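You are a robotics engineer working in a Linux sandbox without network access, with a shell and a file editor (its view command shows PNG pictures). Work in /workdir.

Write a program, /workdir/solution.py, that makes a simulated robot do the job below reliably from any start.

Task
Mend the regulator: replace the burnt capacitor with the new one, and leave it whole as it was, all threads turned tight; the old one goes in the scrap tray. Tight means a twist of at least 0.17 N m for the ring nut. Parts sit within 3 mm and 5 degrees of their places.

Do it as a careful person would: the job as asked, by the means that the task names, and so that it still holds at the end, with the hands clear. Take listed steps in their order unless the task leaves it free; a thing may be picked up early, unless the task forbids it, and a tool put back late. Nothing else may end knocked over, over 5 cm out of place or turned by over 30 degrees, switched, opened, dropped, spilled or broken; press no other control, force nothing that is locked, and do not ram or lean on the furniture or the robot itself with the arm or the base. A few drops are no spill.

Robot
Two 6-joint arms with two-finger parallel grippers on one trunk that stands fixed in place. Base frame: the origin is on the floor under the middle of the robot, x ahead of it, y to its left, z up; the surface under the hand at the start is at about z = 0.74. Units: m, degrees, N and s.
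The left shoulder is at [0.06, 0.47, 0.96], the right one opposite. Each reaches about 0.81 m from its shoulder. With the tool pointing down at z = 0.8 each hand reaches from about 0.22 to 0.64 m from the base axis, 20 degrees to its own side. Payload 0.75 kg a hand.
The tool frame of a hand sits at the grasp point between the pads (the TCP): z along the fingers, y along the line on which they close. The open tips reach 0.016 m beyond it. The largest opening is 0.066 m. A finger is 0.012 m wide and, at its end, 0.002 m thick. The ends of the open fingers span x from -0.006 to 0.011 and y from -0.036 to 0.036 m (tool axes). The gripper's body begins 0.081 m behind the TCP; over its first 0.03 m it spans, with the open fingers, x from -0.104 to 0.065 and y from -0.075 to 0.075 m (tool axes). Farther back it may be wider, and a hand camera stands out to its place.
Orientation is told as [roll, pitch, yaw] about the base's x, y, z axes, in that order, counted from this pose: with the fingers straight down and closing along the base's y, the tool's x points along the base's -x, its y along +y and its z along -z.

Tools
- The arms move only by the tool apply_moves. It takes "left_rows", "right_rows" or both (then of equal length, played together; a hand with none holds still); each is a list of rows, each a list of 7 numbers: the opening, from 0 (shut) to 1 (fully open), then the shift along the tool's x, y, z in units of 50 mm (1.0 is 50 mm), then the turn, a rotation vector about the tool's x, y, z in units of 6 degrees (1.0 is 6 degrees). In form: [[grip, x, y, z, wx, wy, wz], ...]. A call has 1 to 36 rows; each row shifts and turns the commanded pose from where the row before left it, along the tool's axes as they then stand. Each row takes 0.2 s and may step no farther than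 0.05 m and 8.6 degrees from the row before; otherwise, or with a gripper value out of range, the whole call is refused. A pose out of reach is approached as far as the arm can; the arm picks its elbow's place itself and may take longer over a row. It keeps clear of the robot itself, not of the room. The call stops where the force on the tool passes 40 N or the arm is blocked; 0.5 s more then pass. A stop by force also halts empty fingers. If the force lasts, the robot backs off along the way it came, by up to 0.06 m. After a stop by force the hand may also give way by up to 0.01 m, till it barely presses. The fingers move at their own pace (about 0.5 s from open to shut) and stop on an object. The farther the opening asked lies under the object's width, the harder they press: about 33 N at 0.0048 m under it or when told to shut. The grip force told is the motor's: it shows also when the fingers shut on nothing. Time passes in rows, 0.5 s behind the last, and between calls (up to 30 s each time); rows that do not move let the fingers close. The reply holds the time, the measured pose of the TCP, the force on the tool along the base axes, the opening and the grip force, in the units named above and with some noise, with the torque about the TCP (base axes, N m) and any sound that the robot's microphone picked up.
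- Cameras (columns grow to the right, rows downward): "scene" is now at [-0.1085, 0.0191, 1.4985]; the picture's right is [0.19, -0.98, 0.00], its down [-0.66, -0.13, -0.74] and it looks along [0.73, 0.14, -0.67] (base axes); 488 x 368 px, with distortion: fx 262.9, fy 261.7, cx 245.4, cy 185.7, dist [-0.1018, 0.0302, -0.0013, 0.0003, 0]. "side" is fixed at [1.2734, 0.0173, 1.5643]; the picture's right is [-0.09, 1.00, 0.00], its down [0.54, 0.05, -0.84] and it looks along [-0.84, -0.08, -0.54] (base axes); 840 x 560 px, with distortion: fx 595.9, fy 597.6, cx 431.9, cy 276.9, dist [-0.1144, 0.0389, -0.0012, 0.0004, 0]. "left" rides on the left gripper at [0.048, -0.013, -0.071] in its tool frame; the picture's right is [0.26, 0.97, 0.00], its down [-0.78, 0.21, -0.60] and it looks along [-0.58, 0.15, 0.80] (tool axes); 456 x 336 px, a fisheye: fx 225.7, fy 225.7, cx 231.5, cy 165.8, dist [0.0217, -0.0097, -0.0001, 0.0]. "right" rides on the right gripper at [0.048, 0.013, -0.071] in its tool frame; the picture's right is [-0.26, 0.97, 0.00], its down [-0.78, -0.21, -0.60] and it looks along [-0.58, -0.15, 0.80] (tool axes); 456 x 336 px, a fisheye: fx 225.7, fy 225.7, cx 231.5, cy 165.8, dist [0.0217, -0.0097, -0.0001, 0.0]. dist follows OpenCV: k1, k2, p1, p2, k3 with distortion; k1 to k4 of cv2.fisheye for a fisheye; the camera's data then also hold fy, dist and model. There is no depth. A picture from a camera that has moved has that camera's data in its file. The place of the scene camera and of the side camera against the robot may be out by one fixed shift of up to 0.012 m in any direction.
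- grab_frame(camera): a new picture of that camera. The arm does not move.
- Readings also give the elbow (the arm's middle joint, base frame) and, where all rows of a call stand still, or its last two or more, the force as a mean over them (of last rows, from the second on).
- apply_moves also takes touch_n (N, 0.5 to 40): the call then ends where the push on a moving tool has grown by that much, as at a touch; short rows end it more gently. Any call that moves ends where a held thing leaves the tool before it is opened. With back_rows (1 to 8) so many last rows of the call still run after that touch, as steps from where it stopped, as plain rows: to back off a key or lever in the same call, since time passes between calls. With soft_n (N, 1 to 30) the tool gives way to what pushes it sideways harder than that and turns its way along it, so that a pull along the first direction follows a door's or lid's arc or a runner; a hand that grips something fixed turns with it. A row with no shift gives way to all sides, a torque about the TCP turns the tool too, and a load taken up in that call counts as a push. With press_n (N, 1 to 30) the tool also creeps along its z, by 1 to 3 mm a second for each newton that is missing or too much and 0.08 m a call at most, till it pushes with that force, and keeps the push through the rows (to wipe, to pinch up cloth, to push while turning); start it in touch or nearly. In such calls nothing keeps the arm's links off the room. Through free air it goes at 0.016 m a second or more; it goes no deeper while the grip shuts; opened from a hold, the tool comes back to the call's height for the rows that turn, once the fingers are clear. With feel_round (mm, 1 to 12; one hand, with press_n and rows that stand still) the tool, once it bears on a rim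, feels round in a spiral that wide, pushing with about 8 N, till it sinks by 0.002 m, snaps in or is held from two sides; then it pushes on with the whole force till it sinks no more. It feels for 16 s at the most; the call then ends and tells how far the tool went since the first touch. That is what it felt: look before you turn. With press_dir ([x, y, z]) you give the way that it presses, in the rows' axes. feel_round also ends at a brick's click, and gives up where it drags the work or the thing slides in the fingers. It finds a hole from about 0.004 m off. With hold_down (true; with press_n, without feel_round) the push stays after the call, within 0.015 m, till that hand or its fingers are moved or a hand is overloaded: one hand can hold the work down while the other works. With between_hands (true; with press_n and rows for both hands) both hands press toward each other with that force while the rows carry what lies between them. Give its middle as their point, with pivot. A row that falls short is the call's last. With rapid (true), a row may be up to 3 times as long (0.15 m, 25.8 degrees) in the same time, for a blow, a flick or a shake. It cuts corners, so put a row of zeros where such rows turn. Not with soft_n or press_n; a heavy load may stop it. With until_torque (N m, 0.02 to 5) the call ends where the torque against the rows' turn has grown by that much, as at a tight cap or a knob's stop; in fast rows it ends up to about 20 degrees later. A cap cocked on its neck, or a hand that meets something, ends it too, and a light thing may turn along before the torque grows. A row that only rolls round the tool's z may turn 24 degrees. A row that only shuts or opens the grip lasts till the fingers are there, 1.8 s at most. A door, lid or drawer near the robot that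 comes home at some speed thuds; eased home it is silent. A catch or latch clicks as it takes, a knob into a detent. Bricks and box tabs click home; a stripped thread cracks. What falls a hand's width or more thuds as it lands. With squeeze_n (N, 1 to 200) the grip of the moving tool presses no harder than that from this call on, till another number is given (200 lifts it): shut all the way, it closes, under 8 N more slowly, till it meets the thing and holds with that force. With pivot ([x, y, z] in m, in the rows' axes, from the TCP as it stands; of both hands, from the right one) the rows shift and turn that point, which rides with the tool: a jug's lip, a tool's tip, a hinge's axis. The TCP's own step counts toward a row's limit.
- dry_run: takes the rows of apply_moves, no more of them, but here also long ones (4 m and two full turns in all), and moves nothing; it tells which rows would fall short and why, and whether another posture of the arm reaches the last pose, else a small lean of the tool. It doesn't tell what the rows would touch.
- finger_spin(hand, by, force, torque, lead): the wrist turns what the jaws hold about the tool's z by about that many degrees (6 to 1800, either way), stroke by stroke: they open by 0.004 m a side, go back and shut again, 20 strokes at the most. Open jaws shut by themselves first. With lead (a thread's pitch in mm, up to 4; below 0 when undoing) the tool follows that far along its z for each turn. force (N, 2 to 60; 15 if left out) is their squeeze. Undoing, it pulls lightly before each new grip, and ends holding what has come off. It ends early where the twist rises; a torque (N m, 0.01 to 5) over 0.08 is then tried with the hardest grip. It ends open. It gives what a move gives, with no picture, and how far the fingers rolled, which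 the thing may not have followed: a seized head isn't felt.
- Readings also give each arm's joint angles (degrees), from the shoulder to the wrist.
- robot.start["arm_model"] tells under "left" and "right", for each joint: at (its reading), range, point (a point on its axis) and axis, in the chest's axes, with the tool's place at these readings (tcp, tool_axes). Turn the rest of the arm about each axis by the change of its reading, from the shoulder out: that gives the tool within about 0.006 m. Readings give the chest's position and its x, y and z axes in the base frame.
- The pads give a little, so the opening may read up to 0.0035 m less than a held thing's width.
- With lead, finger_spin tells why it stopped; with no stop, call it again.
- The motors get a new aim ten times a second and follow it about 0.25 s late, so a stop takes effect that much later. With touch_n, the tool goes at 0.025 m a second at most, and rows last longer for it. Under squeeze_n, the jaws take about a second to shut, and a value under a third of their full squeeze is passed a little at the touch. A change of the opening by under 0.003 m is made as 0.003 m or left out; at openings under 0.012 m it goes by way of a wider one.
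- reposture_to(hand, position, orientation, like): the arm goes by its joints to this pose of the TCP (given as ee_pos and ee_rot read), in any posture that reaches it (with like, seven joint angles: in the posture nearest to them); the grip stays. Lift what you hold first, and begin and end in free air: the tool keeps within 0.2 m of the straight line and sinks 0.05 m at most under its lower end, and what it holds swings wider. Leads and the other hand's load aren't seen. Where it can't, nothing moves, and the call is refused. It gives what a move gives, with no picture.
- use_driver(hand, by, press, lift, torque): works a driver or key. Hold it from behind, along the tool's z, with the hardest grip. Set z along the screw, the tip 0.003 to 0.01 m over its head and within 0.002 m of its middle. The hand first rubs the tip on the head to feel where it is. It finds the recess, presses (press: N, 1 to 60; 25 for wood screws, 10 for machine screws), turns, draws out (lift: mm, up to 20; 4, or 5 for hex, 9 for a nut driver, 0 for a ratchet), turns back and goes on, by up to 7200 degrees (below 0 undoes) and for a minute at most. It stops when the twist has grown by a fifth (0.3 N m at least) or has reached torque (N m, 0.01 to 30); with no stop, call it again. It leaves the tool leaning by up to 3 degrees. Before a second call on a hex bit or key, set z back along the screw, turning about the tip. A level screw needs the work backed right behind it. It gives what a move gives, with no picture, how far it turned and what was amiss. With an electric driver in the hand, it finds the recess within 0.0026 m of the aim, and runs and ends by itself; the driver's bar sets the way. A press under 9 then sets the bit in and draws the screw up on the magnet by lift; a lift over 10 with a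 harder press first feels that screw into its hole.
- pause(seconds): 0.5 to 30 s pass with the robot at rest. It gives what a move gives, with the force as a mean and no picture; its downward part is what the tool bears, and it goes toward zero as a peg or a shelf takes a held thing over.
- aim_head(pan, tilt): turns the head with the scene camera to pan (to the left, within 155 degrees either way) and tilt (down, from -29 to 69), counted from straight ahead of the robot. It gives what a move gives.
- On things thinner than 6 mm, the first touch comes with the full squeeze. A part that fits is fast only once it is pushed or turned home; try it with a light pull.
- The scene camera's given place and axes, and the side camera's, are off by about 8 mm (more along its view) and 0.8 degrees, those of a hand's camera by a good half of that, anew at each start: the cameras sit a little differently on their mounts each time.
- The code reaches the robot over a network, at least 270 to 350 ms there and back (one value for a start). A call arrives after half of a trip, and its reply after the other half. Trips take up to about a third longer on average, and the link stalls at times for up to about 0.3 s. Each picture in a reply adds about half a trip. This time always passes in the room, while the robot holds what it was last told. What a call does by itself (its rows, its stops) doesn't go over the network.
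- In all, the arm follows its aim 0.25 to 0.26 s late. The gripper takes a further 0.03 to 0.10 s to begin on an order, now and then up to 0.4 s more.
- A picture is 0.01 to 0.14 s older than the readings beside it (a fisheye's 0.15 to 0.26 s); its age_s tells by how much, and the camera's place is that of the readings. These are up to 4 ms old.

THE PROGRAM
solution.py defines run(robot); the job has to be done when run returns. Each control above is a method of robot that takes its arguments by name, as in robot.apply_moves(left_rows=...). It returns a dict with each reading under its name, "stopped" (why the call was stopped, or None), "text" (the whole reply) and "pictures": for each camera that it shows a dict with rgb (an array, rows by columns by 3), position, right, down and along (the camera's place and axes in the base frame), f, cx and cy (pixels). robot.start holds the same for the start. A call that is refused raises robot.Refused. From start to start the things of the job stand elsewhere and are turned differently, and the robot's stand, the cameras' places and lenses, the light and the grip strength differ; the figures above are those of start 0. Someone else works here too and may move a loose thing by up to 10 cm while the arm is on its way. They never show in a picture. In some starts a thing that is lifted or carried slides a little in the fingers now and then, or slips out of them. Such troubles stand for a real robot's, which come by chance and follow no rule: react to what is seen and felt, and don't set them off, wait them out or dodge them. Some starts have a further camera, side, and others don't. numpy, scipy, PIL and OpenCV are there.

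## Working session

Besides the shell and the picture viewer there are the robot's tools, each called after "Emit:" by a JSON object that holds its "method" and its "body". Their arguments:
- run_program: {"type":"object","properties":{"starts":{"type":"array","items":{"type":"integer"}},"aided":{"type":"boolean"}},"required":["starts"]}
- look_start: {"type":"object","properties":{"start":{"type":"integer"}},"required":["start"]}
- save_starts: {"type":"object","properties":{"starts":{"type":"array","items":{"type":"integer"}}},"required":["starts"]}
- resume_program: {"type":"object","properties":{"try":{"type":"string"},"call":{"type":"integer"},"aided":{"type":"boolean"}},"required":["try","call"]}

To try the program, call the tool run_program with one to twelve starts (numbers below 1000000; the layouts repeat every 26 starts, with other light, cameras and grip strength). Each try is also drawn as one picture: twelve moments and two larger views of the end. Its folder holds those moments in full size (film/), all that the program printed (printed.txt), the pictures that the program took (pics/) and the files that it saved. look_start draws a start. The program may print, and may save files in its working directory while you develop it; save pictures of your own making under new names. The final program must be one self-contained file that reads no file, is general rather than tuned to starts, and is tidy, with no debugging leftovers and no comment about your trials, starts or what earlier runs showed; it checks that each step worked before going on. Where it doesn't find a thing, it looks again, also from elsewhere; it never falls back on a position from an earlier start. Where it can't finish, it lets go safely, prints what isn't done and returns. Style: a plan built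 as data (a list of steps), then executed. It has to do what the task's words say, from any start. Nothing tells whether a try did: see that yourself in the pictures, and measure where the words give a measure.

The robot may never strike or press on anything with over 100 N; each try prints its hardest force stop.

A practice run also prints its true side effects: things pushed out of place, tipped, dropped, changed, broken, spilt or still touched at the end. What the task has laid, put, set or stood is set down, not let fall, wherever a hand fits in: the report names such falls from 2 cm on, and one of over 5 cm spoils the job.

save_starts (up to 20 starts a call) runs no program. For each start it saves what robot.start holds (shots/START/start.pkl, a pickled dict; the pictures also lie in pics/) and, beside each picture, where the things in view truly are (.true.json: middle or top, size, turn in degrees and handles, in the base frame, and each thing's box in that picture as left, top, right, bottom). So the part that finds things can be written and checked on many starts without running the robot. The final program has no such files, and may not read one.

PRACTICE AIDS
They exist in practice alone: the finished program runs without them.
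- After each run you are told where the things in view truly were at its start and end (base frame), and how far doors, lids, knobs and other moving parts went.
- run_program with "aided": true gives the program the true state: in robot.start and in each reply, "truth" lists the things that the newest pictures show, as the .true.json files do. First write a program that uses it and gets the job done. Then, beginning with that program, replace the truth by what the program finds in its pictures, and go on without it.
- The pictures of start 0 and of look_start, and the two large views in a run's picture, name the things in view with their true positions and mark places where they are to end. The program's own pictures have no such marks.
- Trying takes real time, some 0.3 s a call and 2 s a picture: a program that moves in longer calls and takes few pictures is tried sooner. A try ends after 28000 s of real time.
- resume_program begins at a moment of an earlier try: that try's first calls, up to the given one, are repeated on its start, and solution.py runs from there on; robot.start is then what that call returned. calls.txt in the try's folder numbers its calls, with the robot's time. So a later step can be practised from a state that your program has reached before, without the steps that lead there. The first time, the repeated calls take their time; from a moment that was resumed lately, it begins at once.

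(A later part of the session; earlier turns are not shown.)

```bash
cd /workdir; cat dev/b1.py dev/w1.py
```

```text
# ---------------------------------------------------------------- keeping track of the things

SEEN, SURE, LEGIBLE = 0.3, 0.45, 0.6
NEAR, FAR = (9, 6, 4, 3, 2, 2), (22, 14, 9, 5, 3, 2, 2)
FIXED, PLAY = spread(0.01, 0.01), spread(1.2, 0.35)
# What may happen to a held thing: how far it sinks (mm), give or take (mm, degrees), and how much better that has to fit.
GRIP_CHANGES = [(0, 1.2, 0.3, NEAR, 0), (5, 1.2, 1, NEAR, 0.11), (0, 5, 0.3, FAR, 0.16), (0, 5, 10, FAR, 0.2)]
SPIN = {'knob': 6}  # degrees by which a round thing may turn between the pads
SKEW = np.radians([0.6, 0.7, 0.9, 2.5, 1.8, 4.5])


def on_surface(mm, degrees):
    return spread((mm, mm, 0.01), (0.01, 0.01, degrees))


def printed(thing, rest):
    """Whether a thing that rests in this way shows the new capacitor's print on top."""
    return thing.name == 'new capacitor' and 45 < tilt_of(rest) < 135


class Bench:
    """What is known of the things and of the arms' errors: a Kalman filter that is fed with pictures."""

    def __init__(self, link):
        self.link, self.latest = link, None
        self.things = {name: Thing(name) for name in SHAPES}
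        self.slots = {item: slice(6 * i, 6 * i + 6) for i, item in enumerate(link.hands + list(self.things.values()))}
        self.cov = variance(*[SKEW] * len(link.hands), *[FIXED] * len(self.things))
        self['table'].put(shift(z=TABLE_TOP))
        for name in ('cover', 'nut', 'knob', 'burnt capacitor'):
            self.seat(self[name])

    def __getitem__(self, name):
        return self.things[name]

    def seat(self, part, mm=0.0):
        part.host, part.seat, part.rest = self['regulator'], up(SEATS[part.name], mm), UPRIGHT

    def place(self, thing, pose, mm, degrees):
        """Notes that a thing rests at a pose, give or take."""
        slot = self.slots[thing]
        thing.put(pose)
        self.cov[slot, :] = self.cov[:, slot] = 0
        self.cov[slot, slot] = variance(on_surface(mm, degrees))

    def drop(self, thing, pose):
        """Notes that a thing may have fallen from a pose."""
        self.place(thing, slid(standing(*pose[:2, 3], self.level(pose[:3, 3]), -90) @ thing.rest, pose), 10, 10)
        thing.fallen = True

    def doubt(self, things, sigma):
        """Notes that some things may all be off by one and the same nudge."""
        for a, b in itertools.product(things, things):
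            self.cov[self.slots[a], self.slots[b]] += variance(sigma)

    def whole(self, thing):
        """The shapes of a thing and of all that sits on it."""
        return thing.shapes + [Placed(s, t.seat) for t in self.things.values() if t.host is thing for s in t.shapes]

    def held(self, hand):
        return next((t for t in self.things.values() if t.host is hand), None)

    def loose(self):
        return [t for t in self.things.values() if t.host is None and t.seat is not None and t.name != 'table']

    def scene(self, viewer, without=()):
        """All that is known to be there, as a camera on the viewer (a hand or None) would see it."""
        things = [t for t in self.things.values() if t.root is t and t.seat is not None and t not in without]
        return ([(self.whole(t), t.pose) for t in things]
                + [(gripper_shapes(h.width), h.pose) for h in self.link.hands if h is not viewer])

    def level(self, points):
        """The height of the board or the table under some points."""
        on_board = self['board'].seat is not None and self['board'].covers(points)
        return np.where(on_board, BOARD_TOP, TABLE_TOP)

    def heights(self, points, margin, but=None):
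        """The top of whatever stands within a margin of each of some points."""
        top, loose = np.full(np.shape(points)[:-1], TABLE_TOP), self.loose()
        for t in self.things.values():
            if t.root in loose and t.root is not but:
                top = np.where(t.covers(points, margin), np.maximum(top, t.hull[:, 2].max()), top)
        return top

    def free(self, points, margin, but):
        """Which points keep a margin from the loose things and from the board's edge."""
        return self.heights(points, margin, but) < self.level(points) + MM

    def picture(self, hand):
        camera = hand.side if hand else 'scene'
        pic = Picture(self.link.call('grab_frame', camera=camera)['pictures'][camera])
        return without_fingers(pic, hand.mount, hand.width) if hand else pic

    def search(self, pic, camera, thing, point, radius, viewer=None, levels=(BOARD_TOP, TABLE_TOP)):
        """The best agreement that a thing reaches anywhere within a radius of a point, its pose there and the way it rests."""
        shapes, backdrop = self.whole(thing), self.scene(viewer, [thing])
        ground = [(t.shapes, t.pose) for t in (self['table'], self['board']) if t.seat is not None and t is not thing]
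        known = [t.hull for t in self.things.values() if t.root.seat is not None and t.root is not thing and t.name not in ('table', 'board')]
        known += [apply(h.pose, corners(b.lo, b.hi)) for h in self.link.hands if h is not viewer for b in gripper_shapes(h.width)]
        unknown = pic.hiding(apply(inv(camera), hull) for hull in known)
        best, most = (0.0, None, None), 0.0
        for z, (rest, swing) in itertools.product(levels, RESTS[thing.name]):
            start = standing(*point[:2], z, -90) @ rest
            allowed = lambda p: (thing.name == 'board') | (self.level(p) == z) & self.free(p, 0.003, thing)
            in_holder = viewer and thing.name == 'new capacitor' and tilt_of(rest) < 45
            if in_holder and tilt_of(thing.rest) > 45 or rest is UPTURNED and not thing.fallen:
                continue
            for rough, pose in scan(unknown, camera, shapes, start, 0.02 if in_holder else radius, swing, ground, allowed):
                fit, eye = Fit(shapes, pose), Fit(None, camera)
                refine(pic, eye, np.eye(4), [fit], variance(spread((0.01, 0.01, 4), 0.6), on_surface(10, 10)), backdrop, (5, 3, 2))
                score = min(1.5 * rough, agreement(pic, eye.pose, shapes, fit.pose, backdrop + [(shapes, fit.pose)]))
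                if viewer and printed(thing, rest):
                    likeness, fit.pose = read_print(pic, eye.pose, fit.pose)
                    score = likeness * (likeness > LEGIBLE)
                if rough * score > most:
                    best, most = (score, slid(pose, camera @ inv(eye.pose) @ fit.pose), rest), rough * score
        return best

    def prior(self, hand, things):
        """How the poses of a hand and of some things hang on the filter's state, and their covariance."""
        H = np.zeros((6 + 6 * len(things), len(self.cov)))
        H[:6, self.slots[hand]] = hand.arm.chain(hand.q + hand.skew)[1]
        for k, thing in enumerate(things, 1):
            H[6 * k:6 * k + 6, self.slots[thing]] = np.eye(6) * (thing.host is None)
        return H, H @ self.cov @ H.T + variance(PLAY, *[spread(3, 2) if t.host else FIXED for t in things])

    def align(self, pic, hand, start, reaches):
        """Fits the hand and the things in its view to a picture: each seen thing's agreement, the fits and their covariance."""
        carried = [self.held(h) for h in self.link.hands if h is not hand and self.held(h)]
        near = [t for t in self.loose() + carried if t.name == 'board' or gap(t.pose, hand.pose)[0] < 0.35]
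        while True:
            tool, fits = Fit(None, hand.arm.forward(hand.q + hand.skew)), [Fit(self.whole(t), t.pose) for t in near]
            tool.pose, backdrop = start, self.scene(hand, near)
            cov = refine(pic, tool, hand.mount, fits, self.prior(hand, near)[1], backdrop, reaches)
            scene = backdrop + [(f.shapes, f.pose) for f in fits]
            scores = {t: agreement(pic, tool.pose @ hand.mount, f.shapes, f.pose, scene) for t, f in zip(near, fits)}
            if all(score >= SEEN for score in scores.values()):
                return scores, [tool] + fits, cov
            near = [t for t in near if scores[t] >= SEEN]

    def learn(self, hand, things, fits, cov):
        """Takes the outcome of a fit into the filter."""
        H, prior = self.prior(hand, things)
        gain = self.cov @ H.T @ np.linalg.inv(prior)
        change = gain @ np.concatenate([between(f.prior, f.pose) for f in fits])
        self.cov -= gain @ (prior - cov) @ gain.T
        for h in self.link.hands:
            h.skew, h.offset = h.skew + change[self.slots[h]], h.offset + change[self.slots[h]]
        for thing in self.loose():
            thing.put(nudged(thing.pose, change[self.slots[thing]]))
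        hand.offset, hand.looked = hand.arm.solve(fits[0].pose, hand.q + hand.skew) - hand.q, True
        for thing, fit in zip(things, fits[1:]):
            thing.put(fit.pose, thing.host)

    def check_grip(self, pic, hand):
        """Finds how the held thing sits in the fingers, where it may have slid, swung or turned."""
        thing = self.held(hand)
        shapes, back = self.whole(thing), inv(hand.pose)
        spin = thing.seat[:3, 2] * np.radians(SPIN.get(thing.name, 0))
        backdrop, tries = [(s, back @ pose) for s, pose in self.scene(hand, [thing])], []
        for sunk, mm, degrees, reaches, handicap in GRIP_CHANGES:
            fit, cov = Fit(shapes, back @ up(thing.pose, -sunk)), variance(FIXED, spread((mm, 0.3, mm), (0.3, degrees, 0.1)))
            cov[-3:, -3:] += np.outer(spin, spin)
            refine(pic, Fit(None, np.eye(4)), hand.mount, [fit], cov, backdrop, reaches)
            tries.append((agreement(pic, hand.mount, shapes, fit.pose, backdrop + [(shapes, fit.pose)]) - handicap, fit.pose))
        score, seat = max(tries, key=lambda t: t[0])
        if score >= SEEN:
            thing.seat = seat
        return score

    def look(self, hand, target, radius=0.13, wary=False):
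        """Takes a picture with a hand's camera and corrects the places of the hand and of the things.
        A target that isn't plainly where it was, or any if wary, is sought within a radius. Tells if it was seen."""
        self.latest = pic = self.picture(hand)
        if self.held(hand):
            self.check_grip(pic, hand)
        self.doubt([hand], np.radians([0.02] * 6))
        for thing in self.loose():
            self.doubt([thing], on_surface(*[0.05 if thing.name == 'board' else 1.5 if thing is target else 0.3] * 2))
        starts, reaches = [hand.pose], NEAR if hand.looked else FAR
        if not hand.looked:
            found = self.search(pic, hand.pose @ hand.mount, target, target.pose[:3, 3], 0.06, hand)[1]
            starts += [] if found is None else [target.pose @ inv(found) @ hand.pose]
        scores, fits, cov = max((self.align(pic, hand, s, reaches) for s in starts), key=lambda a: sum(a[0].values()))
        plain = scores.get(target, 0) > SURE + (-0.07 if target.name in ('regulator', 'board', 'tray') else 0.1)
        if radius and (wary or not plain):
            score, pose, rest = self.search(pic, fits[0].pose @ hand.mount, target, target.pose[:3, 3], radius, hand)
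            moved = pose is not None and (gap(pose, target.pose)[0] > 0.02 or rest is not target.rest)
            if score > max(SURE if moved else SEEN, scores.get(target, 0)) + 0.05:
                self.place(target, pose, 8, 5)
                target.rest = rest
                scores, fits, cov = self.align(pic, hand, fits[0].pose, reaches)
        if scores:
            self.learn(hand, list(scores), fits, cov)
        if target in scores and printed(target, target.rest):
            likeness, pose = read_print(pic, hand.pose @ hand.mount, target.pose)
            if likeness > LEGIBLE and gap(pose, target.pose)[0] > 0.004:
                self.place(target, pose, 3, 3)
        return target in scores

    def inspect(self, hand, part):
        """Finds how a part sits on the regulator. Gives its agreement with the picture."""
        regulator, seat = part.host, part.seat
        self.look(hand, regulator, 0.02, True)
        part.host, part.seat = None, None
        backdrop, camera, tries = self.scene(hand), hand.pose @ hand.mount, []
        for mm in (0, 8):
            fit = Fit(part.shapes, regulator.pose @ up(seat, mm))
            refine(self.latest, Fit(None, camera), np.eye(4), [fit], variance(FIXED, spread((1, 1, 3), (0.5, 0.5, 10))), backdrop, NEAR)
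            tries.append((agreement(self.latest, camera, fit.shapes, fit.pose, backdrop + [(fit.shapes, fit.pose)]) - 0.01 * mm, fit.pose))
        score, pose = max(tries, key=lambda t: t[0])
        part.put(pose, regulator)
        return score


# ---------------------------------------------------------------- the things of the job

TABLE_TOP, BOARD_TOP = 0.74, 0.764
SHAFT, SOCKET = 30.0, -22.0
BELLY = 18.5 * MM
DIGITS = [(30, -21.5, 2.3, 'red ink'), (11.6, -10.7, 1.1, 'ink'), (11.1, 10.8, 2.3, 'ink'), (30, 21.5, 2.3, 'ink'), (48.6, 10.8, 2.2, 'ink')]


def walls(x, y, height, thick, floor, material, **options):
    """An open box."""
    return [Box(a, b, (0, height), material, **options) for a, b in (
        ((-x, x), (y - thick, y)), ((-x, x), (-y, thick - y)), ((x - thick, x), (-y, y)), ((-x, thick - x), (-y, y)))
    ] + [Box((-x, x), (-y, y), (0, floor), material, 0)]


# Each thing's origin is the middle of its foot; x runs along the regulator, toward its knob.
SHAPES = {
    'table': [Box((-2000, 2000), (-2000, 2000), (-10, 0), 'table', 0)],
    'board': [Box((-300, 300), (-160, 160), (0, 24), 'board', 8, 'board edge')],
    'tray': [Box((-55, 55), (-44.3, 44.3), (0, 24), 'red', corner=10), Box((-30, 30), (-44.5, -44), (5, 20), 'white', 0)],
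    'regulator': walls(60, 29, 11, 2.8, 2, 'slate') + [
        Box((-49, 49), (-25, 25), (2, 5), 'green'), Box((-34.9, -9.1), (-21.9, 21.9), (5, 16), 'white', 2),
        Box((-47.7, -38.5), (-12, 12), (5, 14), 'blue', 2), Drum(13, (5, 29.5), 'black', 2, SHAFT),
        Drum(9.5, (29, 38), 'black', 0, SHAFT), Drum(6.2, (38, 51), 'white', 1.5, SHAFT), Drum(2.9, (51, 62), 'white', 1.5, SHAFT)],
    'cover': [Box((-60.2, 60.2), (-29.2, 29.2), (0, 31), 'cream'), Drum(6.1, (31, 31.05), 'ink', 1.5, SHAFT)] + [
        Box((x - w, x + w), (y - 4.1, y + 4.1), (31, 31.05), ink, 2, corner=0.5) for x, y, w, ink in DIGITS],
    'nut': [Drum(12.2, (0, 8.7), 'polished brass', sides='brass'), Drum(6.35, (8.7, 8.8), 'hole', 1.0)],
    'knob': [Drum(14.5, (0, 14.7), 'gloss', sides='black'), Box((-1.0, 1.4), (-13.5, -3), (15.8, 16.2), 'white', 1.0)],
    'burnt capacitor': [Box((-8.7, 8.7), (-17.6, 17.6), (6, 31), 'brown', 1.5)],
    'new capacitor': [Box((-9, 9), (-18, 18), (6, 31), 'gloss', 1.5)],
}
SIZES = {'board': (600, 320, 24), 'tray': (110, 90, 24), 'regulator': (120, 58, 62), 'cover': (120, 58, 31), 'nut': (25, 25, 9),
         'knob': (30, 30, 16), 'burnt capacitor': (18, 36, 31), 'new capacitor': (18, 36, 31)}
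SEATS = {name: shift(x * MM, 0, z * MM) for name, x, z in (
    ('cover', 0, 11), ('nut', SHAFT, 42), ('knob', SHAFT, 53), ('burnt capacitor', SOCKET, 6), ('new capacitor', SOCKET, 6))}

# The ways in which a thing may rest on a surface, each with the swing of yaw that covers all its looks.
UPRIGHT, LYING, UPTURNED = np.eye(4), shift(BELLY, 0, 9 * MM) @ turn('y', -90), shift(z=31 * MM) @ turn('y', 180)
RESTS = {'board': [(UPRIGHT, 20)], 'tray': [(UPRIGHT, 90)], 'regulator': [(UPRIGHT, 180)], 'cover': [(UPRIGHT, 180)],
         'nut': [(UPRIGHT, 0)], 'knob': [(UPRIGHT, 180)], 'burnt capacitor': [(LYING, 90), (UPTURNED, 90)],
         'new capacitor': [(up(UPRIGHT, 2), 90), (LYING, 90), (UPTURNED, 90)]}


# The print on a capacitor's broad sides, a character to the millimetre. It tells which end of a lying capacitor is its top.
PRINT = """
..####....####.........#####..
...####...###.....#..#.###....
....###...####....#..#####....
...###....#####...##.#######..
..###.......###...########....
..####.##.####....#######.....
...###.....###.....###........
..............................
..............................
..............................
.....##..###..####...##...#...
.....#######..####...##..##...
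....########.##..#....##.##...
...#####.######..#....####....
...######..#######.....###....
....#########.####.....###....
.........###...##.......#.....
"""


def read_print(pic, camera, pose):
    """Seeks the print on a capacitor that lies near a pose, either way round. Gives its likeness and the capacitor's pose by it."""
    marks = np.pad([[c == '#' for c in text] for text in PRINT.split()], ((2, 1), (0, 0))).astype(np.float32)
    marks = cv2.GaussianBlur(cv2.resize(marks, None, fx=2, fy=2), (0, 0), 1.2)
    z, y = np.mgrid[19.75:-20:-0.5, -24.75:25:0.5]
    face, found = np.stack([9 + 0 * y, y, z], -1) * MM, []
    for yaw in np.add.outer((0, 180), range(-9, 10, 3)).flat:
        middle = pose @ shift(z=BELLY) @ turn('x', yaw)
        uv = pic.project(apply(inv(camera) @ middle, face))
        shade = features(pic.sample(uv))[..., 0]
        likeness = cv2.matchTemplate(shade, marks, cv2.TM_CCOEFF_NORMED)
        v, u = np.unravel_index(likeness.argmax(), likeness.shape)
        found.append((likeness.max(), middle @ shift(0, (u - 20) * MM / 2, (20 - v) * MM / 2 - BELLY)))
    return max(found, key=lambda f: f[0])


def gripper_shapes(width):
    """A rough hull of a gripper in its tool's axes, to tell what it hides from the other hand's camera."""
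    w = width / 2 / MM
    return [Box(x, (-y, y), z, 'unknown', 0) for x, y, z in (
        ((-8, 13), w + 8, (0, 18)), ((-15, 17), w + 16, (-20, 0)), ((-32, 27), w + 26, (-70, -20)),
        ((-32, 32), 78, (-120, -62)), ((-106, 67), 35, (-200, -78)))]


def gripper_points(width):
    """Points on the underside of a gripper (fingers, rail, motor and camera), in its tool's axes."""
    body = [np.mgrid[a:b:5j, -y:y:5j, z:z + 1].reshape(3, -1).T * MM for a, b, y, z in (
        (-30, 30, 75, -81), (-104, 65, 35, -81), (30, 66, 35, -62))]
    return np.vstack(finger_hulls(width) + body)


class Thing:
    """A rigid thing. Its seat is its pose on its host: the regulator, a hand, or the room (None)."""

    def __init__(self, name):
        self.name, self.shapes, self.size = name, SHAPES[name], np.array(SIZES.get(name, (0, 0, 0))) * MM
        self.host, self.seat, self.rest, self.fallen = None, None, UPRIGHT, False

    @property
    def pose(self):
        return self.seat if self.host is None else self.host.pose @ self.seat

    @property
    def root(self):
        return self.host.root if isinstance(self.host, Thing) else self

    @property
    def hull(self):
        return apply(self.pose, corners(self.size * [-0.5, -0.5, 0], self.size * [0.5, 0.5, 1]))

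    def covers(self, points, margin=0.0):
        """Which points lie over or under this thing."""
        pose = self.pose
        local = ((points - apply(pose, self.size * UP / 2)) * [1, 1, 0]) @ pose[:3, :3]
        return (abs(local) < np.maximum(self.size / 2 + margin, 1e-3)).all(-1)

    def put(self, pose, host=None):
        self.host, self.seat = host, pose if host is None else inv(host.pose) @ pose
```

```bash
cd /workdir; cat dev/g1.py dev/m1.py dev/f1.py
```

```text
import copy
import itertools

import cv2
import numpy as np
from scipy.ndimage import map_coordinates
from scipy.spatial.transform import Rotation

MM = 0.001
UP = np.array([0.0, 0.0, 1.0])


# ---------------------------------------------------------------- poses (4 x 4 matrices)

def frame(p=(0, 0, 0), R=np.eye(3)):
    T = np.eye(4)
    T[:3, :3], T[:3, 3] = R, p
    return T


def shift(x=0.0, y=0.0, z=0.0):
    return frame((x, y, z))


def turn(axis, degrees):
    return frame(R=Rotation.from_euler(axis, degrees, degrees=True).as_matrix())


def inv(T):
    return frame(-T[:3, :3].T @ T[:3, 3], T[:3, :3].T)


def apply(T, points):
    return np.asarray(points) @ T[:3, :3].T + T[:3, 3]


def unit(v):
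    return v / (np.linalg.norm(v, axis=-1, keepdims=True) + 1e-12)


def rotvec(R):
    return Rotation.from_matrix(R).as_rotvec()


def nudged(T, d):
    """T shifted by d[:3] and turned by d[3:] about its own origin, both in the outer axes."""
    return frame(T[:3, 3] + d[:3], Rotation.from_rotvec(d[3:]).as_matrix() @ T[:3, :3])


def between(A, B):
    """The nudge that takes A to B."""
    return np.r_[B[:3, 3] - A[:3, 3], rotvec(B[:3, :3] @ A[:3, :3].T)]


def gap(A, B):
    """Distance (m) and angle (degrees) between two poses."""
    d = between(A, B)
    return np.linalg.norm(d[:3]), np.degrees(np.linalg.norm(d[3:]))


def yaw_of(T):
    return np.degrees(np.arctan2(T[1, 0] - T[0, 1], T[0, 0] + T[1, 1]))


def tilt_of(T):
    return np.degrees(np.arccos(np.clip(T[2, 2], -1, 1)))


def standing(x, y, z, yaw):
    return shift(x, y, z) @ turn('z', yaw)


def wrap(degrees, period=360.0):
    return (degrees + period / 2) % period - period / 2


def nearest_rotation(M):
    u, _, vt = np.linalg.svd(np.asarray(M, float))
    return u @ vt


def spread(mm, degrees):
    """Standard deviations of a pose, as a nudge."""
    return np.r_[np.broadcast_to(mm, 3) * MM, np.radians(np.broadcast_to(degrees, 3))]


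def variance(*spreads):
    return np.diag(np.concatenate(spreads) ** 2)


def up(pose, mm):
    return shift(z=mm * MM) @ pose


def slid(A, B):
    """A, slid and turned on a level surface to lie as near to B as it can."""
    return nudged(A, between(A, B) * [1, 1, 0, 0, 0, 1])


DOWN = frame(R=np.diag([-1.0, 1.0, -1.0]))


# ---------------------------------------------------------------- arms

JOINTS = [0, 1, 3, 4, 5, 6]
WRIST, REACH = 0.2, 0.57
OPENING = 0.066
GIVE = np.radians([0.3, 0.32, 0.28, 0.4, 0.4, 0.0])
DRAG = np.radians([[-0.04, -1.07, -0.38, -0.04, -0.1, 0.0], [0.04, 0.59, 0.35, 0.04, 0.1, 0.0]])


class Arm:
    """The kinematics of one arm."""

    def __init__(self, start, side):
        model = start['arm_model'][side]
        chest = frame(start['chest position'], nearest_rotation(np.array(start['chest axes']).T))
        self.at, self.range = np.radians(model['at'])[JOINTS], np.radians(model['range'])[JOINTS]
        self.points = apply(chest, np.array(model['point'])[JOINTS])
        self.axes = unit(np.array(model['axis'])[JOINTS]) @ chest[:3, :3].T
        self.tool = chest @ frame(model['tcp'], nearest_rotation(np.array(model['tool_axes']).T))
        self.shoulder = self.points[1]

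    def chain(self, q):
        """The tool's pose and its Jacobian."""
        R, t, axes, points = np.eye(3), np.zeros(3), np.empty((6, 3)), np.empty((6, 3))
        for j in range(6):
            axes[j], points[j] = R @ self.axes[j], R @ self.points[j] + t
            R = R @ cv2.Rodrigues(self.axes[j] * (q[j] - self.at[j]))[0]
            t = points[j] - R @ self.points[j]
        T = frame(t, R) @ self.tool
        return T, np.vstack([np.cross(axes, T[:3, 3] - points).T, axes.T])

    def forward(self, q):
        return self.chain(q)[0]

    def solve(self, T, q):
        for _ in range(25):
            now, J = self.chain(q)
            miss = between(now, T)
            if abs(miss).max() < 2e-6:
                break
            step = np.linalg.solve(J.T @ J + 1e-5 * np.eye(6), J.T @ miss)
            q = q + step * min(1.0, 0.3 / abs(step).max())
        return q

    def stretch(self, T):
        """How far the wrist is from the shoulder with the tool at T."""
        return np.linalg.norm(apply(T, [0, 0, -WRIST]) - self.shoulder)


def line(A, B, step, degrees=5.5):
    """Poses on the straight way from A to B, without A."""
    dist, angle = gap(A, B)
    n = max(1, int(np.ceil(max(dist / step, angle / degrees))))
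    return [nudged(A, between(A, B) * (i + 1) / n) for i in range(n)]


class Hand:
    """Moves one hand to true poses, making up for the joints' friction and for the errors of their readings.
    skew holds those errors as all pictures so far tell them, offset as the last picture does."""

    def __init__(self, link, start, side):
        self.link, self.side, self.arm = link, side, Arm(start, side)
        self.offset, self.skew, self.looked = np.zeros(6), np.zeros(6), False
        self.drag, self.grip = DRAG.copy(), 1.0
        self.update(start)
        pic = Picture(start['pictures'][side])
        self.mount = fit_mount(pic, inv(self.read) @ pic.told, self.width)[0]

    def update(self, reply):
        value = lambda name: np.array(reply[f'{self.side}_{name}'], float)
        self.read = frame(value('ee_pos'), Rotation.from_euler('xyz', value('ee_rot'), degrees=True).as_matrix()) @ DOWN
        self.q = self.arm.solve(self.read, np.radians(value('joint angles'))[JOINTS])
        self.force, self.torque = value('wrist_force'), value('ft_torque')
        self.width, self.squeeze = float(value('width')), float(value('grasp_force'))

    @property
    def pose(self):
        return self.arm.forward(self.q + self.offset)

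    def posture(self, pose):
        """The joint angles for a pose, with the elbow up and the wrist bent down."""
        q = self.arm.solve(pose, np.radians([45, 35, 80, 0, 60, 0]))
        if q[4] < 0:
            q = self.arm.solve(pose, q * [1, 1, 1, 1, -1, 1] + [0, 0, 0, np.pi, 0, np.pi])
        return wrap(q - self.offset, 2 * np.pi)

    def strain(self, pose):
        """Above 1 where a pose is out of reach, too near the end of a joint's range or has the wrist nearly straight."""
        q = self.posture(pose)
        room = np.minimum(q - self.arm.range[:, 0], self.arm.range[:, 1] - q).min()
        return max(self.arm.stretch(pose) / REACH, 1.1 - room, 1.25 - q[4])

    def halfway(self, pose):
        """A pose between the present one and another, turned the way round that the wrist can follow."""
        return frame((self.pose[:3, 3] + pose[:3, 3]) / 2, self.arm.forward((self.q + self.posture(pose)) / 2 + self.offset)[:3, :3])

    def lead(self):
        """How far each joint's aim lies beyond the joint, judged by its motor's torque."""
        T, J = self.arm.chain(self.q)
        lever = J[:3, :3].T - np.cross(J[3:, :3].T, WRIST * T[:3, 2])
        return -GIVE * np.r_[lever @ self.force, J[3:, 3:].T @ self.torque]

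    def rows(self, path, grip, push):
        """Rows that take the hand along a path of true poses and end with a push, and each joint's last travel."""
        q, lead = self.q, self.lead()
        aims, travel = [self.arm.forward(q + lead)], np.zeros(6)
        for i, pose in enumerate(path):
            step = self.arm.solve(pose, q + self.offset) - self.offset - q
            travel = np.where(step * travel > 0, travel + step, step)
            lead = lead + (np.where(step > 0, self.drag[1], self.drag[0]) - lead) * np.minimum(0.85, abs(travel) / np.radians(0.15))
            if i == 0:
                aims += line(aims[-1], self.arm.forward(q + lead), 0.04)
            q = q + step
            aims += line(aims[-1], self.arm.forward(q + lead), 0.048, 8.0)
        if push is not None:
            strain = GIVE * (self.arm.chain(q)[1][:3].T @ push)
            lead = lead + (np.where(strain > 0, self.drag[1], self.drag[0]) - lead) * np.minimum(1, abs(strain) / np.radians(0.3))
            aims += line(aims[-1], self.arm.forward(q + lead + strain), 0.005)
        return steps(aims, grip), travel

    def send(self, rows, **options):
        for i in range(0, len(rows), 36):
            reply = self.link.call('apply_moves', **{self.side + '_rows': rows[i:i + 36]}, **options)
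            if reply['stopped']:
                break
        self.grip = rows[-1][0]
        return reply['stopped']

    def move(self, *poses, grip=None, step=0.03, push=None, **options):
        """Goes through the poses; tells why it was stopped, if it was."""
        path = [self.pose]
        for pose in poses:
            path += line(path[-1], pose, step)
        rows, travel = self.rows(path[1:], self.grip if grip is None else grip, push)
        stopped = self.send(rows + [row(rows[-1][0])] * 2, **options)
        if not stopped and not options and push is None:
            seen = np.clip(self.lead(), DRAG[0] - np.radians(0.5), DRAG[1] + np.radians(0.5))
            for k, moved in enumerate((travel < -np.radians(1), travel > np.radians(1))):
                self.drag[k, 1:3] += 0.5 * (moved * (seen - self.drag[k]))[1:3]
        return stopped

    def settle(self, pose, mm, **options):
        """Goes to a pose and corrects till the hand reads it, asking a little less each time."""
        for allowed in mm * np.linspace(1, 2.6, 9):
            stopped = self.move(pose, **options)
            miss = between(self.pose, pose)
            if stopped or (np.linalg.norm(miss[:3] * [1, 1, 0.7]) < allowed * MM and gap(self.pose, pose)[1] < 0.6 * allowed):
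                break
        return stopped

    def ease(self):
        """Takes the strain out of the joints, so that the hand doesn't jump when it lets go."""
        aim = self.arm.forward(self.q + self.lead())
        return self.send(steps([aim] + line(aim, self.arm.forward(self.q), 0.01), self.grip))

    def roll(self, degrees, pace=20, **options):
        """Rolls about the tool's own axis, clockwise as seen from the wrist, by at most pace degrees a row."""
        n = int(abs(degrees) / (pace + 0.1)) + 1
        return self.send([row(self.grip, spin=(0, 0, np.radians(degrees) / n))] * n, **options)

    def fingers(self, width, **options):
        return self.send([row(min(1.0, width / OPENING))], **options)


def row(grip, move=(0, 0, 0), spin=(0, 0, 0)):
    return [float(v) for v in (grip, *np.divide(move, 0.05), *np.degrees(spin) / 6)]


def steps(aims, grip):
    return [row(grip, s[:3, 3], rotvec(s[:3, :3])) for s in (inv(a) @ b for a, b in zip(aims, aims[1:]))]


class Link:
    """Passes calls to the robot and their readings to the hands."""

    def __init__(self, robot):
        self.robot, self.heard = robot, ''
        self.hands = [Hand(self, robot.start, side) for side in ('left', 'right')]

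    def call(self, name, **arguments):
        reply = getattr(self.robot, name)(**arguments)
        self.heard = ' '.join(line for line in reply['text'].splitlines() if line.startswith('heard'))
        for hand in self.hands:
            if hand.side + '_ee_pos' in reply:
                hand.update(reply)
        return reply


# ---------------------------------------------------------------- the fingers in a hand's own camera

# Corners of a finger in the tool's axes (mm), y counted from its pad: far edge, tip, near edge.
FINGER_LINES = [((-21.1, 5.6, -40.0), (-0.9, 0.0, 16.0), 24), ((-0.9, 0.0, 16.0), (8.7, 0.1, 16.1), 5),
                ((8.7, 2.1, 16.3), (15.1, 15.3, -15.0), 14)]
FINGER_HULLS = [
    [(-0.9, 0, 16), (8.7, 0, 16.2), (8.7, 2.1, 16.3), (-29, 7, -60), (-29, 22, -60), (15.5, 3.2, -17), (15.5, 16, -17),
     (15.5, 7, -54), (15.5, 20, -54)],
    [(16 + 9 * np.cos(a), y, -39 + 9 * np.sin(a)) for a in np.arange(12) * np.pi / 6 for y in (4, 23.5)]
    + [(x, y, -66) for x in (-20, 22) for y in (7, 25)],
]


def finger_edges(width):
    P, D = [], []
    for side in (-1, 1):
        for a, b, n in FINGER_LINES:
            a, b = np.array(a) * MM, np.array(b) * MM
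            margin = min(0.25, 2 * MM / np.linalg.norm(b - a))
            P.append((a + np.linspace(margin, 1 - margin, n)[:, None] * (b - a) + [0, width / 2, 0]) * [1, side, 1])
            D.append(np.tile(unit(b - a) * [1, side, 1] * side, (n, 1)))
    return np.vstack(P), np.vstack(D)


def finger_hulls(width):
    return [(np.array(hull) * MM + [0, width / 2, 0]) * [1, side, 1] for side in (-1, 1) for hull in FINGER_HULLS]


def without_fingers(pic, mount, width):
    return pic.hiding(apply(inv(mount), hull) for hull in finger_hulls(width))


def fit_mount(pic, nominal, width):
    """Where the camera sits on the tool, from the outlines of the dark fingers. Also gives the share that matched."""
    P, D = finger_edges(width)
    value = cv2.GaussianBlur(pic.rgb.max(2).astype(np.float32), (0, 0), 0.7)
    weight, mount, rows = spread(4.5, 0.4) ** -2.0, nominal, np.arange(len(P))
    for reach in (36, 20, 10, 5, 3):
        uv, _, normal = image_edges(pic, inv(mount), P, D)
        s = np.arange(-reach - 3, reach + 3.01, 0.25)
        line = uv[:, None] - s[None, :, None] * normal[:, None]
        profile = map_coordinates(value, [line[..., 1], line[..., 0]], order=1, mode='nearest')
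        rise = profile[:, 8:] - profile[:, :-8]
        inside = np.pad(profile, ((0, 0), (8, 0)), mode='edge')[:, :rise.shape[1]]
        score = rise * np.clip((100 - inside) / 30, 0.01, 1)
        i = np.clip(score.argmax(1), 2, rise.shape[1] - 3)
        a, b, c = rise[rows, i - 2], rise[rows, i], rise[rows, i + 2]
        offset = s[i + 4] + 0.5 * np.clip(0.5 * (a - c) / np.minimum(a - 2 * b + c, -1e-9), -1, 1)
        target, like = uv - offset[:, None] * normal, np.clip(score[rows, i] / 25, 0, 1)
        for soften in (4, 2, 1, 1):
            uv = pic.project(apply(inv(mount), P))
            miss = ((target - uv) * normal).sum(1)
            J = np.stack([((pic.project(apply(inv(nudged(mount, 1e-5 * e)), P)) - uv) * normal).sum(1) / 1e-5 for e in np.eye(6)], 1)
            w = like / (1 + (miss / (0.12 * reach * soften)) ** 2) / (0.15 * reach) ** 2
            mount = nudged(mount, np.linalg.solve(J.T @ (J * w[:, None]) + np.diag(weight), J.T @ (w * miss) + weight * between(mount, nominal)))
    return mount, float((like * (abs(miss) < 0.8)).mean())
```

```bash
cd /workdir; cat dev/v1.py
```

```text
# ---------------------------------------------------------------- pictures

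def features(rgb):
    """Log brightness and two log colour ratios; shadows hardly change the ratios."""
    v = np.log(np.asarray(rgb, np.float32) + 20.0)
    return np.stack([v.mean(-1), 4 * (v[..., 0] - v[..., 1]), 3 * (v[..., 1] - v[..., 2])], -1)


COLOURS = {
    'unknown': (128, 128, 128), 'table': (200, 170, 128), 'board': (150, 126, 110), 'cream': (215, 213, 185),
    'slate': (80, 84, 92), 'black': (42, 42, 44), 'brass': (175, 135, 55), 'red': (200, 52, 52),
    'green': (58, 118, 78), 'white': (225, 223, 210), 'blue': (45, 85, 160), 'steel': (150, 150, 150),
    'board edge': (110, 88, 62), 'brown': (125, 82, 58), 'polished brass': (215, 185, 90), 'gloss': (42, 42, 44),
    'hole': (105, 88, 62), 'ink': (150, 150, 135), 'red ink': (210, 160, 140),
}
GLARE = {'polished brass': (235, 232, 220), 'gloss': (130, 130, 140)}
MATERIALS = list(COLOURS)
SHADES = features([(colour, GLARE.get(name, colour)) for name, colour in COLOURS.items()])


class Picture:
    def __init__(self, data):
        self.data = data
        self.rgb = np.asarray(data['rgb'])
        self.size = self.rgb.shape[:2]
        self.smooth = cv2.GaussianBlur(self.rgb.astype(np.float32), (0, 0), 0.7)
        self.told = frame(data['position'], nearest_rotation(np.array([data[k] for k in ('right', 'down', 'along')]).T))
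        self.blocked = np.zeros(self.size, bool)
        if data['model'] == 'fisheye':
            v, u = np.indices(self.size)
            self.blocked = np.hypot(u - data['cx'], v - data['cy']) > 1.04 * data['f']

    def project(self, X):
        """Pixels of points that are given in the camera's axes."""
        d, k = self.data, self.data['dist']
        if d['model'] == 'fisheye':
            r = np.hypot(X[..., 0], X[..., 1]) + 1e-12
            th = np.arctan2(r, X[..., 2])
            t2 = np.minimum(th * th, 3.0)
            s = th * (1 + t2 * (k[0] + t2 * (k[1] + t2 * (k[2] + t2 * k[3])))) / r
            a, b = X[..., 0] * s, X[..., 1] * s
        else:
            z = np.maximum(X[..., 2], 1e-3)
            x, y = X[..., 0] / z, X[..., 1] / z
            r2 = np.minimum(x * x + y * y, 4.0)
            s = 1 + r2 * (k[0] + r2 * (k[1] + r2 * k[4]))
            a = x * s + 2 * k[2] * x * y + k[3] * (r2 + 2 * x * x)
            b = y * s + k[2] * (r2 + 2 * y * y) + 2 * k[3] * x * y
        return np.stack([d['f'] * a + d['cx'], d['fy'] * b + d['cy']], -1)

    def open_at(self, uv):
        """Which pixels lie inside the picture and clear of the fingers."""
        u, v = np.round(uv[..., 0]).astype(int), np.round(uv[..., 1]).astype(int)
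        inside = (u > 2) & (u < self.size[1] - 3) & (v > 2) & (v < self.size[0] - 3)
        return inside & ~self.blocked[np.where(inside, v, 0), np.where(inside, u, 0)]

    def hiding(self, hulls):
        """This picture with the convex hulls of some sets of points (in the camera's axes) blocked out."""
        mask, t = np.zeros(self.size, np.uint8), np.linspace(0, 1, 6)[:, None, None, None]
        for corners in hulls:
            points = (corners[None, :, None] * t + corners[None, None, :] * (1 - t)).reshape(-1, 3)
            points = points[points[:, 2] > 0.005]
            if len(points):
                cv2.fillConvexPoly(mask, cv2.convexHull(np.round(self.project(points)).astype(np.int32)), 1)
        pic = copy.copy(self)
        pic.blocked = self.blocked | (cv2.dilate(mask, np.ones((5, 5), np.uint8)) > 0)
        return pic

    def sample(self, uv):
        flat = uv.reshape(-1, uv.shape[-2], 2).astype(np.float32)
        return cv2.remap(self.smooth, flat, None, cv2.INTER_LINEAR, borderMode=cv2.BORDER_REPLICATE).reshape(*uv.shape[:-1], 3)


# ---------------------------------------------------------------- shapes (sizes in mm)

def corners(lo, hi):
    return np.array(list(itertools.product(*zip(lo, hi))))


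class Box:
    """A block. Its edges are sampled every step (never, if that is 0), leaving out rounded corners."""

    def __init__(self, x, y, z, material, step=3.0, sides=None, corner=0.0):
        self.lo, self.hi = np.array([x, y, z], float).T * MM
        self.materials = np.array([MATERIALS.index(m) for m in (sides or material, sides or material, material)])
        points, along = [np.zeros((0, 3))], [np.zeros((0, 3))]
        for a in range(0 if not step else 2 if corner else 3):
            lo, hi = self.lo[a] + corner * MM, self.hi[a] - corner * MM
            n = max(1, int((hi - lo) / (step * MM)))
            for i in (self.lo, self.hi):
                for j in (self.lo, self.hi):
                    p = np.empty((n, 3))
                    p[:, a] = lo + (np.arange(n) + 0.5) / n * (hi - lo)
                    p[:, (a + 1) % 3], p[:, (a + 2) % 3] = i[(a + 1) % 3], j[(a + 2) % 3]
                    points.append(p)
                    along.append(np.tile(np.eye(3)[a], (n, 1)))
        self.points, self.along = np.vstack(points), np.vstack(along)

    def edges(self, eye):
        return self.points, self.along

    def hit(self, eye, rays):
        rays = np.where(abs(rays) < 1e-9, 1e-9, rays)
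        a, b = (self.lo - eye) / rays, (self.hi - eye) / rays
        near = np.minimum(a, b)
        t = near.max(1)
        return np.where((t < np.maximum(a, b).min(1)) & (t > 0), t, np.inf), near.argmax(1)


class Drum:
    """An upright cylinder."""

    def __init__(self, radius, z, material, step=1.5, x=0.0, sides=None):
        self.centre, self.radius, self.z = np.array([x, 0.0]) * MM, radius * MM, np.array(z, float) * MM
        self.materials, self.step = np.array([MATERIALS.index(m) for m in (sides or material, sides or material, material)]), step

    def edges(self, eye):
        if not self.step:
            return np.zeros((0, 3)), np.zeros((0, 3))
        n = max(8, int(2 * np.pi * self.radius / (self.step * MM)))
        m = max(1, int((self.z[1] - self.z[0]) / (self.step * MM)))
        ring = np.arange(n) * 2 * np.pi / n
        d = eye[:2] - self.centre
        side = np.arctan2(d[1], d[0]) + np.array([-1, 1]) * np.arccos(min(1.0, self.radius / (np.hypot(*d) + 1e-9)))
        a = np.r_[ring, ring, np.repeat(side, m)]
        z = np.r_[np.repeat(self.z, n), np.tile(self.z[0] + (np.arange(m) + 0.5) / m * (self.z[1] - self.z[0]), 2)]
        along = np.c_[-np.sin(a), np.cos(a), 0 * a]
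        along[2 * n:] = UP
        return np.c_[self.centre + self.radius * np.c_[np.cos(a), np.sin(a)], z], along

    def hit(self, eye, rays):
        o = eye[:2] - self.centre
        a, b = (rays[:, :2] ** 2).sum(1) + 1e-12, rays[:, :2] @ o
        disc = b * b - a * (o @ o - self.radius ** 2)
        root = np.sqrt(np.maximum(disc, 0))
        caps = (self.z - eye[2]) / np.where(abs(rays[:, 2:]) < 1e-9, 1e-9, rays[:, 2:])
        wall = (-b - root) / a
        t = np.maximum(wall, caps.min(1))
        inside = (disc > 0) & (t < np.minimum((-b + root) / a, caps.max(1))) & (t > 0)
        return np.where(inside, t, np.inf), np.where(wall == t, 0, 2)


class Placed:
    """A shape at a pose within a larger whole."""

    def __init__(self, shape, pose):
        self.shape, self.pose, self.back, self.materials = shape, pose, inv(pose), shape.materials

    def edges(self, eye):
        points, along = self.shape.edges(apply(self.back, eye))
        return apply(self.pose, points), along @ self.pose[:3, :3].T

    def hit(self, eye, rays):
        return self.shape.hit(apply(self.back, eye), rays @ self.pose[:3, :3])


def cast(scene, eye, rays):
    """Range, material and a face number of what each ray meets first. A scene is a list of (shapes, pose)."""
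    depth, material, face = np.full(len(rays), np.inf), np.zeros(len(rays), int), np.zeros(len(rays), int)
    for shapes, pose in scene:
        o, r = apply(inv(pose), eye), rays @ pose[:3, :3]
        for shape in shapes:
            t, f = shape.hit(o, r)
            nearer = t < depth
            depth[nearer], material[nearer], face[nearer] = t[nearer], shape.materials[f[nearer]], f[nearer]
    return depth, material, face


# ---------------------------------------------------------------- finding things by their edges

def outline(pic, camera, shapes, pose, scene, clip=True):
    """The edge points of some shapes that the camera should see, in the shapes' axes, with the way that
    they run and the change of colour across them, without and with glare (zero where it isn't known)."""
    eye = camera[:3, 3]
    parts = [s.edges(apply(inv(pose), eye)) for s in shapes]
    P, D = np.vstack([p for p, _ in parts]), np.vstack([d for _, d in parts])
    if clip:
        keep = pic.open_at(pic.project(apply(inv(camera) @ pose, P)))
        P, D = P[keep], D[keep]
    if not len(P):
        return P, D, np.zeros((0, 2, 3))
    rays = apply(pose, P) - eye
    dist = np.linalg.norm(rays, axis=1)
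    rays = unit(rays)
    across = np.cross(rays, D @ pose[:3, :3].T)
    n, wide = len(P), 1.2 / pic.data['f'] * unit(across)
    depth, material, face = (v.reshape(3, n) for v in cast(scene, eye, np.vstack([rays + wide, rays - wide, rays])))
    jump = abs(np.minimum(depth[0], 9) - np.minimum(depth[1], 9)) > 0.03 * dist
    step = (material[0] != material[1]) | (face[0] != face[1]) | jump
    keep = (depth[2] > dist - 0.7 * MM) & step & (np.linalg.norm(across, axis=1) > 0.15) & (depth[:2].min(0) > 0.9 * dist)
    change = (SHADES[material[0]] - SHADES[material[1]]) * (material[:2] > 0).all(0)[:, None, None]
    return P[keep], D[keep], change[keep]


def image_edges(pic, T, P, D):
    """Pixels, tangents and normals of edge points under the pose T (shapes in the camera's axes)."""
    X = apply(T, P)
    uv = pic.project(X)
    tangent = unit(pic.project(X + 1e-4 * D @ T[:3, :3].T) - uv)
    return uv, tangent, np.c_[-tangent[:, 1], tangent[:, 0]]


def likeness(step, change):
    """How much a measured colour step looks like the edge that is expected: 0 to 1."""
    step, size = step[..., None, :], np.linalg.norm(change, axis=-1)
    along = (step * unit(change)).sum(-1)
    cosine = along / (np.linalg.norm(step, axis=-1) + 1e-6)
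    known = np.tanh(np.maximum(along, 0) / (0.1 + 0.25 * size)) * np.clip(cosine / 0.6, 0, 1)
    return np.where(size > 0, known, 0.5 * np.tanh(abs(step[..., 0]) / 0.12)).max(-1)


def match_edges(pic, uv, tangent, normal, change, reach):
    """For each point, the best edge within reach along its normal: its place in the picture and its likeness."""
    s = np.arange(-2 * reach - 4, 2 * reach + 5) / 2
    line = uv[:, None] + s[None, :, None] * normal[:, None]
    colour = sum(pic.sample(line + k * tangent[:, None]) for k in (-1.3, 0, 1.3)) / 3
    shade = features(colour)
    like = likeness(shade[:, 8:] - shade[:, :-8], change[:, None]) * pic.open_at(line[:, 4:-4])
    strength = np.linalg.norm(colour[:, 4:-2] - colour[:, 2:-4], axis=-1)
    mid, s, rows = strength[:, 1:-1], s[4:-4], np.arange(len(uv))
    like = like * ((mid >= strength[:, 2:]) & (mid > strength[:, :-2]))
    i = (like * np.sqrt(mid / (mid.max(1, keepdims=True) + 1e-6)) * np.exp(-0.5 * (s / reach) ** 2)).argmax(1)
    a, b, c = (strength[rows, i + k] for k in range(3))
    offset = s[i] + 0.5 * np.clip(0.5 * (a - c) / np.minimum(a - 2 * b + c, -1e-9), -1, 1)
    return uv + offset[:, None] * normal, like[rows, i]


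def agreement(pic, camera, shapes, pose, scene):
    """How well the picture bears out some shapes at a pose (0 to 1).
    Edges of every direction have to agree, so that a thing that has slid along its length scores low."""
    P, D, change = outline(pic, camera, shapes, pose, scene)
    if len(P) < 12:
        return 0.0
    uv, tangent, normal = image_edges(pic, inv(camera) @ pose, P, D)
    target, like = match_edges(pic, uv, tangent, normal, change, 2)
    hit = like * np.exp(-0.5 * ((target - uv) ** 2).sum(1) / 1.2 ** 2)
    glare = (pic.sample(uv[:, None] + [[-2], [2]] * normal[:, None])[..., 1] > 232).all(1)
    best = np.maximum(hit, np.where(glare, 0.25, np.where(change[:, 0].any(1), 1.0, 0.5)))
    angles = np.arange(12) * np.pi / 12
    share = (normal @ [np.cos(angles), np.sin(angles)]) ** 4 + 0.02
    return float((hit.sum() / best.sum() + (hit @ share / (best @ share)).min()) / 2)


class Fit:
    """One rigid thing in a fit: its shapes, its pose, and where it was believed to be."""

    def __init__(self, shapes, pose):
        self.shapes, self.pose, self.prior = shapes, pose, pose


def refine(pic, tool, mount, things, cov, backdrop, reaches):
    """Moves the tool (a Fit that carries the camera at mount) and the things till their edges lie on the picture's.
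    Takes the covariance of their poses, and gives what is left of it."""
    fits, weight = [tool] + things, np.linalg.inv(cov)
    for reach in reaches:
        scene = [(t.shapes, t.pose) for t in things] + backdrop
        found = []
        for t in things:
            P, D, change = outline(pic, tool.pose @ mount, t.shapes, t.pose, scene)
            if len(P):
                uv, tangent, normal = image_edges(pic, inv(tool.pose @ mount) @ t.pose, P, D)
                found.append((t, P, normal, *match_edges(pic, uv, tangent, normal, change, reach)))
        for _ in range(3):
            A, b = weight.copy(), weight @ np.concatenate([between(f.pose, f.prior) for f in fits])
            view = inv(tool.pose @ mount)
            for t, P, normal, target, like in found:
                W = apply(t.pose, P)
                uv = pic.project(apply(view, W))
                miss = ((target - uv) * normal).sum(1)
                g = np.stack([((pic.project(apply(view, W + 1e-5 * e)) - uv) * normal).sum(1) / 1e-5 for e in np.eye(3)], 1)
                J, k = np.zeros((len(P), len(b))), 6 * fits.index(t)
                J[:, :6] = -np.c_[g, np.cross(W - tool.pose[:3, 3], g)]
                J[:, k:k + 6] = np.c_[g, np.cross(W - t.pose[:3, 3], g)]
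                w = like ** 2 / (1 + (miss / (0.3 * reach)) ** 2) / (0.75 * reach) ** 2
                A += J.T @ (J * w[:, None])
                b += J.T @ (w * miss)
            cov = np.linalg.inv(A)
            for f, d in zip(fits, (cov @ b).reshape(-1, 6)):
                f.pose = nudged(f.pose, d)
    return cov


def scan(pic, camera, shapes, around, radius, swing, backdrop, allowed, count=4):
    """Scores and likeliest poses of a thing at allowed places within a radius and a swing of yaw (degrees) of a pose."""
    eye, view = camera[:3, 3], inv(camera)
    far = np.linalg.norm(around[:3, 3] - eye)
    size = max(np.linalg.norm(s.edges(eye)[0][:, :2], axis=1).max(initial=0) for s in shapes)
    pixels = np.clip(0.3 * size * pic.data['f'] / far, 1.5, 3.5)
    fine, shade = pixels * far / pic.data['f'], features(cv2.GaussianBlur(pic.smooth, (0, 0), 0.3 * pixels))
    n = int(np.ceil(min(radius, 0.15 * far) / fine))
    square = lambda k: np.mgrid[-k:k + 1, -k:k + 1].reshape(2, -1).T
    offsets, tile = fine * square(n), fine * (2 * n + 1)
    turns = int(np.radians(swing) * size / fine)
    found = []
    for centre in tile * square(int(round(radius / tile))):
        moves = centre + offsets
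        moves = moves[(np.linalg.norm(moves, axis=1) <= radius) & allowed(around[:3, 3] + moves @ np.eye(2, 3))]
        outlined = None
        for yaw in np.linspace(-swing, swing, 2 * turns + 3)[1:-1] if len(moves) else []:
            pose = nudged(around, np.r_[centre, 0, 0, 0, np.radians(yaw)])
            if outlined is None or yaw > outlined + 25:
                edges = outline(pic, camera, shapes, pose, [(shapes, pose)] + backdrop, clip=False)
                known = np.flatnonzero(edges[2][:, 0].any(1))
                P, D, change = (e[known[::len(known) // 70 + 1]] for e in edges)
                outlined = yaw
            if len(P) < 12:
                continue
            normal = 0.7 * pixels * image_edges(pic, view @ pose, P, D)[2]
            uv = pic.project((apply(view @ pose, P) + ((moves - centre) @ view[:3, :2].T)[:, None]).astype(np.float32))
            sides = [cv2.remap(shade, (uv + k * normal).astype(np.float32), None, cv2.INTER_NEAREST) for k in (1, -1)]
            score = np.where(pic.open_at(uv), likeness(sides[0] - sides[1], change), 0.2).mean(1)
            found += [(score[i], nudged(pose, np.r_[moves[i] - centre, 0, 0, 0, 0])) for i in np.argsort(score)[-2:]]
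    best = []
    for score, pose in sorted(found, key=lambda f: -f[0])[:200]:
        if len(best) < count and all(gap(pose, b)[0] > 2.5 * fine for _, b in best):
            best.append((score, pose))
    return best
```

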